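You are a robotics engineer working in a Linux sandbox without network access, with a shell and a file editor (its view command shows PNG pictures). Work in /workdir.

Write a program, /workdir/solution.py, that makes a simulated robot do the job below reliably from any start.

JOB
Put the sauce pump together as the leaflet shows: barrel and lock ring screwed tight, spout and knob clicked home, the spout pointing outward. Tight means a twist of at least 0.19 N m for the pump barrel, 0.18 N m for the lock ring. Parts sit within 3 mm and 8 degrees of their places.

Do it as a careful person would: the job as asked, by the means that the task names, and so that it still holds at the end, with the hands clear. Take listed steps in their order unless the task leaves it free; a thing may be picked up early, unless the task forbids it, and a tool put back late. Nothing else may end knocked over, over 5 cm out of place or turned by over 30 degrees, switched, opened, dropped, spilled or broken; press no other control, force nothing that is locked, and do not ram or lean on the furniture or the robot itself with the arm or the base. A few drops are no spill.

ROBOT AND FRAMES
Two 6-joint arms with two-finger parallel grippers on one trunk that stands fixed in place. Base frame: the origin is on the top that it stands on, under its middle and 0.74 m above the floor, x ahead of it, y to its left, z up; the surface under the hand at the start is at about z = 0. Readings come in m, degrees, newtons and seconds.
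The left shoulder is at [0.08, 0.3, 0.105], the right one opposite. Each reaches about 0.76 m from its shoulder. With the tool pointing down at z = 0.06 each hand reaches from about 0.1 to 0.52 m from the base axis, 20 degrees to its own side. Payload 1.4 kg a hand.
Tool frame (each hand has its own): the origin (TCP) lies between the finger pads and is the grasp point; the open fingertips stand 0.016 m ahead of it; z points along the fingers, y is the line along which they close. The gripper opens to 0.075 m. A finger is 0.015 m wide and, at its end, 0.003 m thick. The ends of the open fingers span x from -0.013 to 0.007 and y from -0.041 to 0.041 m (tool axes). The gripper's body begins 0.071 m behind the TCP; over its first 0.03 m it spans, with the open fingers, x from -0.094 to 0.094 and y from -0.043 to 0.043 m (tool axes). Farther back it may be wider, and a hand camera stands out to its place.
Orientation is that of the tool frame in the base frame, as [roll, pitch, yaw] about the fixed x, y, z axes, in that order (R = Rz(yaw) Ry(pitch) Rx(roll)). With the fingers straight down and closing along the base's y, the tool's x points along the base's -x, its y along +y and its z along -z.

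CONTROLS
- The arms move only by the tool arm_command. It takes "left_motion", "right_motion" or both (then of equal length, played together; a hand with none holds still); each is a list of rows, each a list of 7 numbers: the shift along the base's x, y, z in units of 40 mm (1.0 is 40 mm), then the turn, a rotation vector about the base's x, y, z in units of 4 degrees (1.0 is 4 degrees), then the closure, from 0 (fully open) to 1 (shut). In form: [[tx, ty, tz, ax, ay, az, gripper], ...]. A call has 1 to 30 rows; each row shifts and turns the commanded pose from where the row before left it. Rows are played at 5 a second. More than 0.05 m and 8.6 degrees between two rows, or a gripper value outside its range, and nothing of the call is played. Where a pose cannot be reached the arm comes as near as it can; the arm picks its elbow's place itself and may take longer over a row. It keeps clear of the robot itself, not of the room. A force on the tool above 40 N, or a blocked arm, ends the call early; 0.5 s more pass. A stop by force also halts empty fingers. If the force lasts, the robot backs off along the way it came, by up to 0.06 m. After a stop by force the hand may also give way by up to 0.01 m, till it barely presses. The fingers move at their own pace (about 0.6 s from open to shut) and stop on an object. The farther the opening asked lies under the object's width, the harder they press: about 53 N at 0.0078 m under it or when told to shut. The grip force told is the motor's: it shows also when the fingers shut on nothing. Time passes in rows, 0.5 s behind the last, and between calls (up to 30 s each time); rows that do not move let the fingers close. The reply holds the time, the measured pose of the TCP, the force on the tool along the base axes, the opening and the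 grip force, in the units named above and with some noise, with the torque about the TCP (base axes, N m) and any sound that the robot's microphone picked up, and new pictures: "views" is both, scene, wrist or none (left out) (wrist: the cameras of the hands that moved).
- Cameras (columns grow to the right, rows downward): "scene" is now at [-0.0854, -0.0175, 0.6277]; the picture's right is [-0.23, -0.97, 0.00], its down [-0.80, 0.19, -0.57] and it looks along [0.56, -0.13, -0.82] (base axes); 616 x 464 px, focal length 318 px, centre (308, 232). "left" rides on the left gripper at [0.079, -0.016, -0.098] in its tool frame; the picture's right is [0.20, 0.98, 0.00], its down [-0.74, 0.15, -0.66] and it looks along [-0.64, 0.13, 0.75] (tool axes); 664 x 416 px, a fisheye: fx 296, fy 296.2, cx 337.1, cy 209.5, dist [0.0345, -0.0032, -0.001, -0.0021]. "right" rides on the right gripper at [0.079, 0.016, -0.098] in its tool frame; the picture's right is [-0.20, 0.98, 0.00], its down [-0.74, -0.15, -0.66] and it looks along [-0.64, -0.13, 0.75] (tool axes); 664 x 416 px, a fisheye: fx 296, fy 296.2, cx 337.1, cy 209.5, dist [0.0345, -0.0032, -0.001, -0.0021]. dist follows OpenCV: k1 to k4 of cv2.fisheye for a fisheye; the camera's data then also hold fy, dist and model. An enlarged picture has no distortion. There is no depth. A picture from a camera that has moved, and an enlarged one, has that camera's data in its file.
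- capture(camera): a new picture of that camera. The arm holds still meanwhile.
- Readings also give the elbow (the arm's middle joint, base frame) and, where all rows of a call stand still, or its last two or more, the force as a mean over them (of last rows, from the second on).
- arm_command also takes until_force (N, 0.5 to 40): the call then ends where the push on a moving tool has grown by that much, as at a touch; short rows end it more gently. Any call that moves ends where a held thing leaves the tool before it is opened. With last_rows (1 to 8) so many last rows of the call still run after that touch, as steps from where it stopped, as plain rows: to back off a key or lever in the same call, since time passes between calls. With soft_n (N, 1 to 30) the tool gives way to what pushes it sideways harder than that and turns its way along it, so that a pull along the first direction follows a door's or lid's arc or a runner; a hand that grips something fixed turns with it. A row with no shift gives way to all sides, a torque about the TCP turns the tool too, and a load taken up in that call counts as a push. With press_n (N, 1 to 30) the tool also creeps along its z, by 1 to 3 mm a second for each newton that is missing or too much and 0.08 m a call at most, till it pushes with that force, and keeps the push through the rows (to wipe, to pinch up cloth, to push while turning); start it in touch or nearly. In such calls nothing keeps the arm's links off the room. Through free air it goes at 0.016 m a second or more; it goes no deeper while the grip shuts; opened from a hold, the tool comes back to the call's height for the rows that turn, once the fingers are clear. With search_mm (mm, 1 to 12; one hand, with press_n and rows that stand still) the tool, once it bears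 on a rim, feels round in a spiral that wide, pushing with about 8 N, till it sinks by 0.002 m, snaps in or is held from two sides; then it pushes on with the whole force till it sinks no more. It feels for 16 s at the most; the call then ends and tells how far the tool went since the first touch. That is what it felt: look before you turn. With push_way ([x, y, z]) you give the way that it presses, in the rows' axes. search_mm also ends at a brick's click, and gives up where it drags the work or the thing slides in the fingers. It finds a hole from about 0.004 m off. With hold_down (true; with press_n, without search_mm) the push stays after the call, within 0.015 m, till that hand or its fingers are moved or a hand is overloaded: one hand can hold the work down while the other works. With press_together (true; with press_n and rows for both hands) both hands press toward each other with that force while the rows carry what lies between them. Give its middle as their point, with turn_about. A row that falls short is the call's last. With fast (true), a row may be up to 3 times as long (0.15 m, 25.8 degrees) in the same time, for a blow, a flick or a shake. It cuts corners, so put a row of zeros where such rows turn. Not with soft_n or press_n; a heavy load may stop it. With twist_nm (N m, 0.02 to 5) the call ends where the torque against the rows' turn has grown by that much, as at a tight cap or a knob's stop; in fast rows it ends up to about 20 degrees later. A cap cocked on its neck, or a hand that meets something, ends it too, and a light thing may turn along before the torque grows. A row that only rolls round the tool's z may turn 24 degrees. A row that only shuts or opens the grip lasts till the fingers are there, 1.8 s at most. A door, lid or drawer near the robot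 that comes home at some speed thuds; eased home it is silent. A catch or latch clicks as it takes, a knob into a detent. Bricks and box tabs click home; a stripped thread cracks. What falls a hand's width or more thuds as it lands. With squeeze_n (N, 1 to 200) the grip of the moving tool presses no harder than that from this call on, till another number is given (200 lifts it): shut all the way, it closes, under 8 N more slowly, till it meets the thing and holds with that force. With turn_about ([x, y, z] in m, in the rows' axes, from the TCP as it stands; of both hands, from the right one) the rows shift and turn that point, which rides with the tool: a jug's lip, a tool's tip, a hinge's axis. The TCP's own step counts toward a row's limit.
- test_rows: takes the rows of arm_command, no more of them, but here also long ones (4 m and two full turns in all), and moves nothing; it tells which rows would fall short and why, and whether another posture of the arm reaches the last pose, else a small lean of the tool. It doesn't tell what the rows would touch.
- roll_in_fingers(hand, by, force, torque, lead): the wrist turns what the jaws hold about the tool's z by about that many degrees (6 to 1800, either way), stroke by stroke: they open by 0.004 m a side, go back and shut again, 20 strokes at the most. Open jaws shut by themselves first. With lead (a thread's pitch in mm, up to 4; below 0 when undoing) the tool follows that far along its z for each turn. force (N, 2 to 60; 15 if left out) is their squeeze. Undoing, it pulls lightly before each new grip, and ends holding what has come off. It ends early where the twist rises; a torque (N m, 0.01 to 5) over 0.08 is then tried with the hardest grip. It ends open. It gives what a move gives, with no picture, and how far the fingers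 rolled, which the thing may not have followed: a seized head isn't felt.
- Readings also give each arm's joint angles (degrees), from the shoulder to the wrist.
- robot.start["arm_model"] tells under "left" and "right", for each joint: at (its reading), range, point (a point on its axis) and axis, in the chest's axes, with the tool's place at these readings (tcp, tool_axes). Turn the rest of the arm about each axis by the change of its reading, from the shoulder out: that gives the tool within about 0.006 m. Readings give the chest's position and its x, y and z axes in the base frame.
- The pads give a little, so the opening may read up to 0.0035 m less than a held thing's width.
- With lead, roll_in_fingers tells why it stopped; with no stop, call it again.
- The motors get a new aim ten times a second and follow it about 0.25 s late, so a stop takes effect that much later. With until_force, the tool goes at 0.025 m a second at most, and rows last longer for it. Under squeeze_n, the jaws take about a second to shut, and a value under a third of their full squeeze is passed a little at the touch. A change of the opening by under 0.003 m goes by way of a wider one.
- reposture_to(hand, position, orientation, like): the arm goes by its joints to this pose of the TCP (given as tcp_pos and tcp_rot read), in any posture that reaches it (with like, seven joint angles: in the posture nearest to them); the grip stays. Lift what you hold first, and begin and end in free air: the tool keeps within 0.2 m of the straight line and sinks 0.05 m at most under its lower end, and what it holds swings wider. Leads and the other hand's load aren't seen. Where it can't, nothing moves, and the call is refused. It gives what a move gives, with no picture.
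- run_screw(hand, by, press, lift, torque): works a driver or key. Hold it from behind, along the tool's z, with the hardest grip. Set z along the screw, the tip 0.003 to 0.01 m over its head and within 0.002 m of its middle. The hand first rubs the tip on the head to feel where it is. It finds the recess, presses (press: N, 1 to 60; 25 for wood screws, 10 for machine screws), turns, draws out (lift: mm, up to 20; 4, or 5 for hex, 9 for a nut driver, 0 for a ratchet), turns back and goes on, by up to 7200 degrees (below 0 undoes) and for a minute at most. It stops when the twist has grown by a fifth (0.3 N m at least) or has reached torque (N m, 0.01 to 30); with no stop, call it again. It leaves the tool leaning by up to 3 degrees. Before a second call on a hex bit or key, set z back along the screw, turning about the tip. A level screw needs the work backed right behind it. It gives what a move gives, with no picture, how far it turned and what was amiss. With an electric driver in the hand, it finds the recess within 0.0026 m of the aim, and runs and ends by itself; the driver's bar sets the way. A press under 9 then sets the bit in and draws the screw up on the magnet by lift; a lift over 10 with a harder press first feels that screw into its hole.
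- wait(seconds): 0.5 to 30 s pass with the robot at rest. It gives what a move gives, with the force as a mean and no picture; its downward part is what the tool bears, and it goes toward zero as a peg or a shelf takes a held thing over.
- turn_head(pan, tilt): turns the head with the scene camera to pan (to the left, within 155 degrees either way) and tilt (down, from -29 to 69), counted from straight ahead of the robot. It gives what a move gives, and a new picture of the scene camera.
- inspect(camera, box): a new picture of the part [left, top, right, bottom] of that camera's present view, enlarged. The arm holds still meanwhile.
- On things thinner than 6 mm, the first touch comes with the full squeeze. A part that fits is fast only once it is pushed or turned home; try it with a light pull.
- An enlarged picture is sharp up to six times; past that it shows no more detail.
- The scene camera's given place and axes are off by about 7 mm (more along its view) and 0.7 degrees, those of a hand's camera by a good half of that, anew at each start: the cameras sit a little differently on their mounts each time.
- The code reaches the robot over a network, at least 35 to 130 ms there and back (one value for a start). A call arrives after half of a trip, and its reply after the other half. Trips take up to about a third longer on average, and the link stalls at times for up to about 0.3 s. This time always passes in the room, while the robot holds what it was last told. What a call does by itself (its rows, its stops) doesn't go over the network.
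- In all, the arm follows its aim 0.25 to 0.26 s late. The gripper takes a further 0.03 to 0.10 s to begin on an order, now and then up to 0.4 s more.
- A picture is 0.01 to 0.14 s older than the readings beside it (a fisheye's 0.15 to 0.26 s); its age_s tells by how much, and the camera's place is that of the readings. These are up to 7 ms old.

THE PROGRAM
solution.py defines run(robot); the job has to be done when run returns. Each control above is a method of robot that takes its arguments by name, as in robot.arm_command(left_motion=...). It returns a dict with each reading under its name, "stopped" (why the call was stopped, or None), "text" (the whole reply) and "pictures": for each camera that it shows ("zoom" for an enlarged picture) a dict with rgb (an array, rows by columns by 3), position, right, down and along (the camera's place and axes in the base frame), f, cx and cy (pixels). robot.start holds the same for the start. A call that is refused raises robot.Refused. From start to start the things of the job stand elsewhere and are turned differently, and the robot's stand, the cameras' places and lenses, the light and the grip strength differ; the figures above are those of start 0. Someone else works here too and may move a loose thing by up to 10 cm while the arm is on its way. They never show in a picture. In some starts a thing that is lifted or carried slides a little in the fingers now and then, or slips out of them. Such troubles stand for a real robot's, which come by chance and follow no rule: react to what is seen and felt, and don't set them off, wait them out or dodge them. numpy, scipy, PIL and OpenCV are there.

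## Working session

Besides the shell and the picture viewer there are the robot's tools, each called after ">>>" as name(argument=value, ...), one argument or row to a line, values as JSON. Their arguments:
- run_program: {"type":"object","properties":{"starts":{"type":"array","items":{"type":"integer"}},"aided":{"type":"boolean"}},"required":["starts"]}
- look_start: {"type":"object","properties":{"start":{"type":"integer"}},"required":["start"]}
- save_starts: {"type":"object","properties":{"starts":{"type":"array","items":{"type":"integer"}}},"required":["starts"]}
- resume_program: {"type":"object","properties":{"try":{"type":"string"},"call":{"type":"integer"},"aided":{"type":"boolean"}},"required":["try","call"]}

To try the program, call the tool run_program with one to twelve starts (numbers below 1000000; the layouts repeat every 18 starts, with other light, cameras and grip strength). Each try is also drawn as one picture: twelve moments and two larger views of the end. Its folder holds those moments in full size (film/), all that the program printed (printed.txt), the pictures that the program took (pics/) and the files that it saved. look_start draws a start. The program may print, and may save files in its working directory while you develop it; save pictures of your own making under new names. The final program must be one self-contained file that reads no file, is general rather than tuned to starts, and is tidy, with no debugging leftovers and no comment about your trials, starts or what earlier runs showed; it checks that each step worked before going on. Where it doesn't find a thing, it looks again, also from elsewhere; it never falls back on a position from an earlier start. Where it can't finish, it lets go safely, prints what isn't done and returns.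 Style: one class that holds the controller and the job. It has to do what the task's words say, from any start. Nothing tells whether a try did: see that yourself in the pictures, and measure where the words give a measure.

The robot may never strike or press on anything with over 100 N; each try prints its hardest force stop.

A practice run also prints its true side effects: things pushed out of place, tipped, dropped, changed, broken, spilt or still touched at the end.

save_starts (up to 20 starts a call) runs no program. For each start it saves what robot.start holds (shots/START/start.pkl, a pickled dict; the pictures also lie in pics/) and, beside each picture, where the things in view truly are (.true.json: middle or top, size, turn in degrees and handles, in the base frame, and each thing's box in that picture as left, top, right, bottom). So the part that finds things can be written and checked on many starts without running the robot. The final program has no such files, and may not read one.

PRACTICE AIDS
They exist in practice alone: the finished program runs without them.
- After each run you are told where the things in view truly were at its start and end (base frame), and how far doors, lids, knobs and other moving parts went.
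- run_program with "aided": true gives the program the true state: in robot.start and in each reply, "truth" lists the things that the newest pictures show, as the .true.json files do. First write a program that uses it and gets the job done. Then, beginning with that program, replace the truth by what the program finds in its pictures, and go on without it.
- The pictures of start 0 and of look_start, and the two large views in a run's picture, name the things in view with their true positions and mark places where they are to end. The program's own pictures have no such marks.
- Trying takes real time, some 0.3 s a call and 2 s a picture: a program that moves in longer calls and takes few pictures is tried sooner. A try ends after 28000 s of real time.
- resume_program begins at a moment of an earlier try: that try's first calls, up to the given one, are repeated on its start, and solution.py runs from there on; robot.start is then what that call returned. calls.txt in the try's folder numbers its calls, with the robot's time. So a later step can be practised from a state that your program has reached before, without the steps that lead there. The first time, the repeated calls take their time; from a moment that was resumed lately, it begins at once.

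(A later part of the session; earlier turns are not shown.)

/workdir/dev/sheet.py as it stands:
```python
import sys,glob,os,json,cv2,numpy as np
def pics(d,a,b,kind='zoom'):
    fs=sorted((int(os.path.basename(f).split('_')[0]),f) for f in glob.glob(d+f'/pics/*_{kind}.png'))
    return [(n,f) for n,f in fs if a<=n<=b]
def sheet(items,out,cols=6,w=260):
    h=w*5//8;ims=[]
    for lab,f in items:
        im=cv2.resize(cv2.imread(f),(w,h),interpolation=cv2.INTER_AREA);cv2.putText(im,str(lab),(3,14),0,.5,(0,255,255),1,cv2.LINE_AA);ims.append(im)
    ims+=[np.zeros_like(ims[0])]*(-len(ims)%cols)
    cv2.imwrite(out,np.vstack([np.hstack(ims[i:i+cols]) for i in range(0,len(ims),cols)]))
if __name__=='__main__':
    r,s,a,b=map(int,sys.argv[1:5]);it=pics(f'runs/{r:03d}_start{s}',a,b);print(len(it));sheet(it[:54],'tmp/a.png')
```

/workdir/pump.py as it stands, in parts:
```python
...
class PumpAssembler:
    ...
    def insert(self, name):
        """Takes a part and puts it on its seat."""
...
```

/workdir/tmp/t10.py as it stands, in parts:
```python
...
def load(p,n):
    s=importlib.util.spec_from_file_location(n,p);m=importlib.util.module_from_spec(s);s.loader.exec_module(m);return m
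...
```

```bash
cd /workdir && python3 - <<'E'
import sys;sys.path.insert(0,'dev')
from sheet import *
items=[]
for r,s in ((46,318),(46,319),(46,321),(46,322),(47,326),(47,328),(47,329)):
    d=f'runs/{r:03d}_start{s}'
    z=[(n,f,json.load(open(f[:-3]+'json'))) for n,f in pics(d,135,9999)]
    scene=[j.get('position',[0,0,1])[2]>0.5 for _,_,j in z]
    ks=[k for k in range(len(z)-1) if not scene[k] and scene[k+1]]
    # foot, large ball, small ball, barrel, spring, plunger, gasket, lid, spout, ring, collar, collar, knob
    print(s,len(ks),[z[k][0] for k in ks])
    ks=ks[-12:]
    items+=[(f'{s} {z[k][0]}',z[k][1]) for k in (ks[0],ks[1],ks[3],ks[5]+1,len(z)-1)]
sheet(items,'tmp/a.png',5,310)
E
```

```text
318 13 [184, 223, 259, 392, 443, 467, 498, 530, 563, 737, 781, 813, 845]
319 13 [157, 194, 230, 361, 416, 441, 474, 504, 543, 710, 745, 774, 807]
321 13 [221, 258, 292, 418, 467, 492, 524, 557, 589, 756, 791, 822, 853]
322 13 [210, 246, 280, 411, 460, 485, 519, 551, 584, 745, 791, 820, 852]
326 13 [188, 223, 258, 385, 432, 457, 490, 521, 554, 706, 741, 773, 803]
328 13 [207, 241, 277, 404, 451, 475, 507, 540, 572, 728, 764, 794, 826]
329 13 [190, 226, 261, 397, 444, 467, 499, 540, 573, 726, 762, 793, 825]
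```

View /workdir/tmp/a.png

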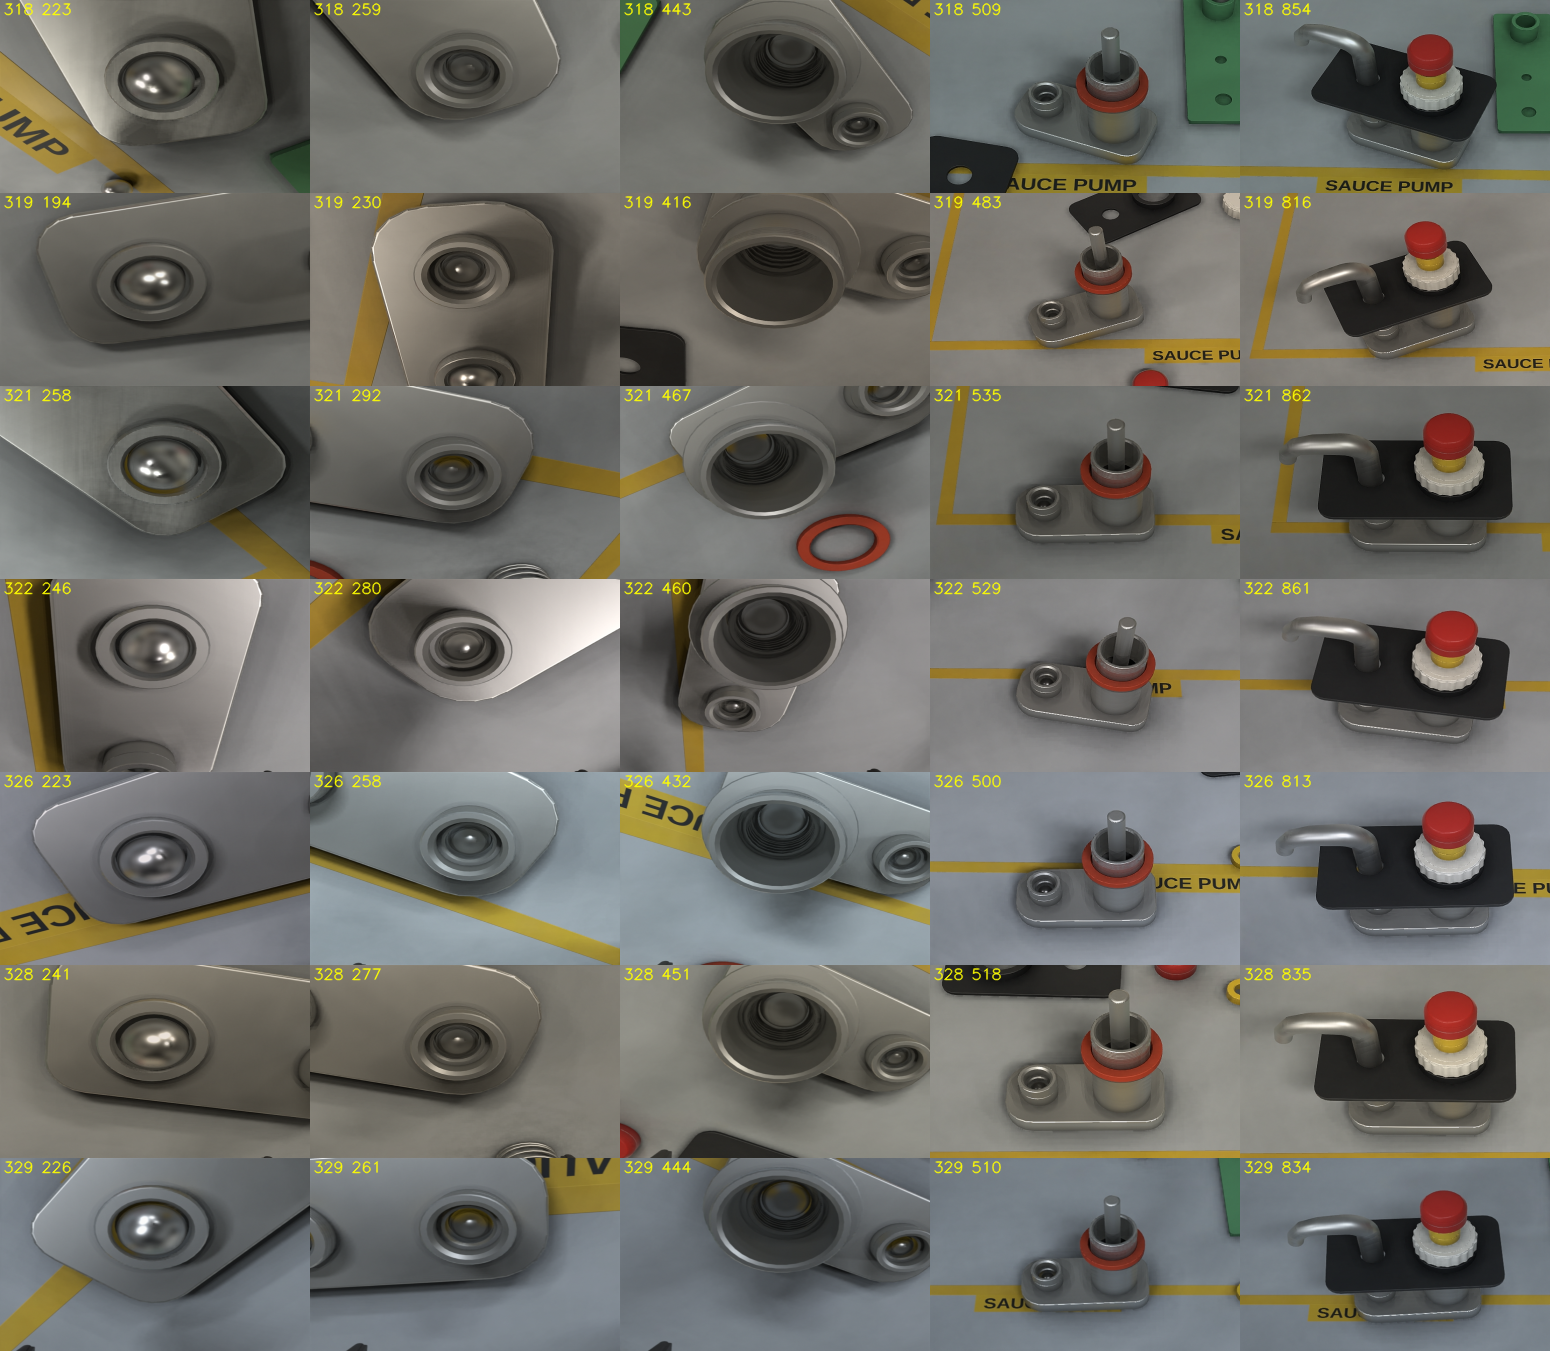

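```bash
cd /workdir && md5sum solution.py runs/046_start318/solution.py runs/047_start329/solution.py && cat runs/04[67]_start*/printed.txt | sort | uniq -c && grep -nE "^class |^def run|open\(|pickle|truth" solution.py | head
```

```text
56560b06db0979031c09e092939faca2  solution.py
56560b06db0979031c09e092939faca2  runs/046_start318/solution.py
56560b06db0979031c09e092939faca2  runs/047_start329/solution.py
     12 The pump is put together.
      1 Trouble: something is in the way of the right hand.
      1 Trouble: the foot slipped out of the fingers.
      1 Trouble: the lid slipped out of the fingers.
      1 Trouble: the ring is not where it was.
1344:class Trouble(Exception):
1348:class PumpAssembler:
2284:def run(robot):
```

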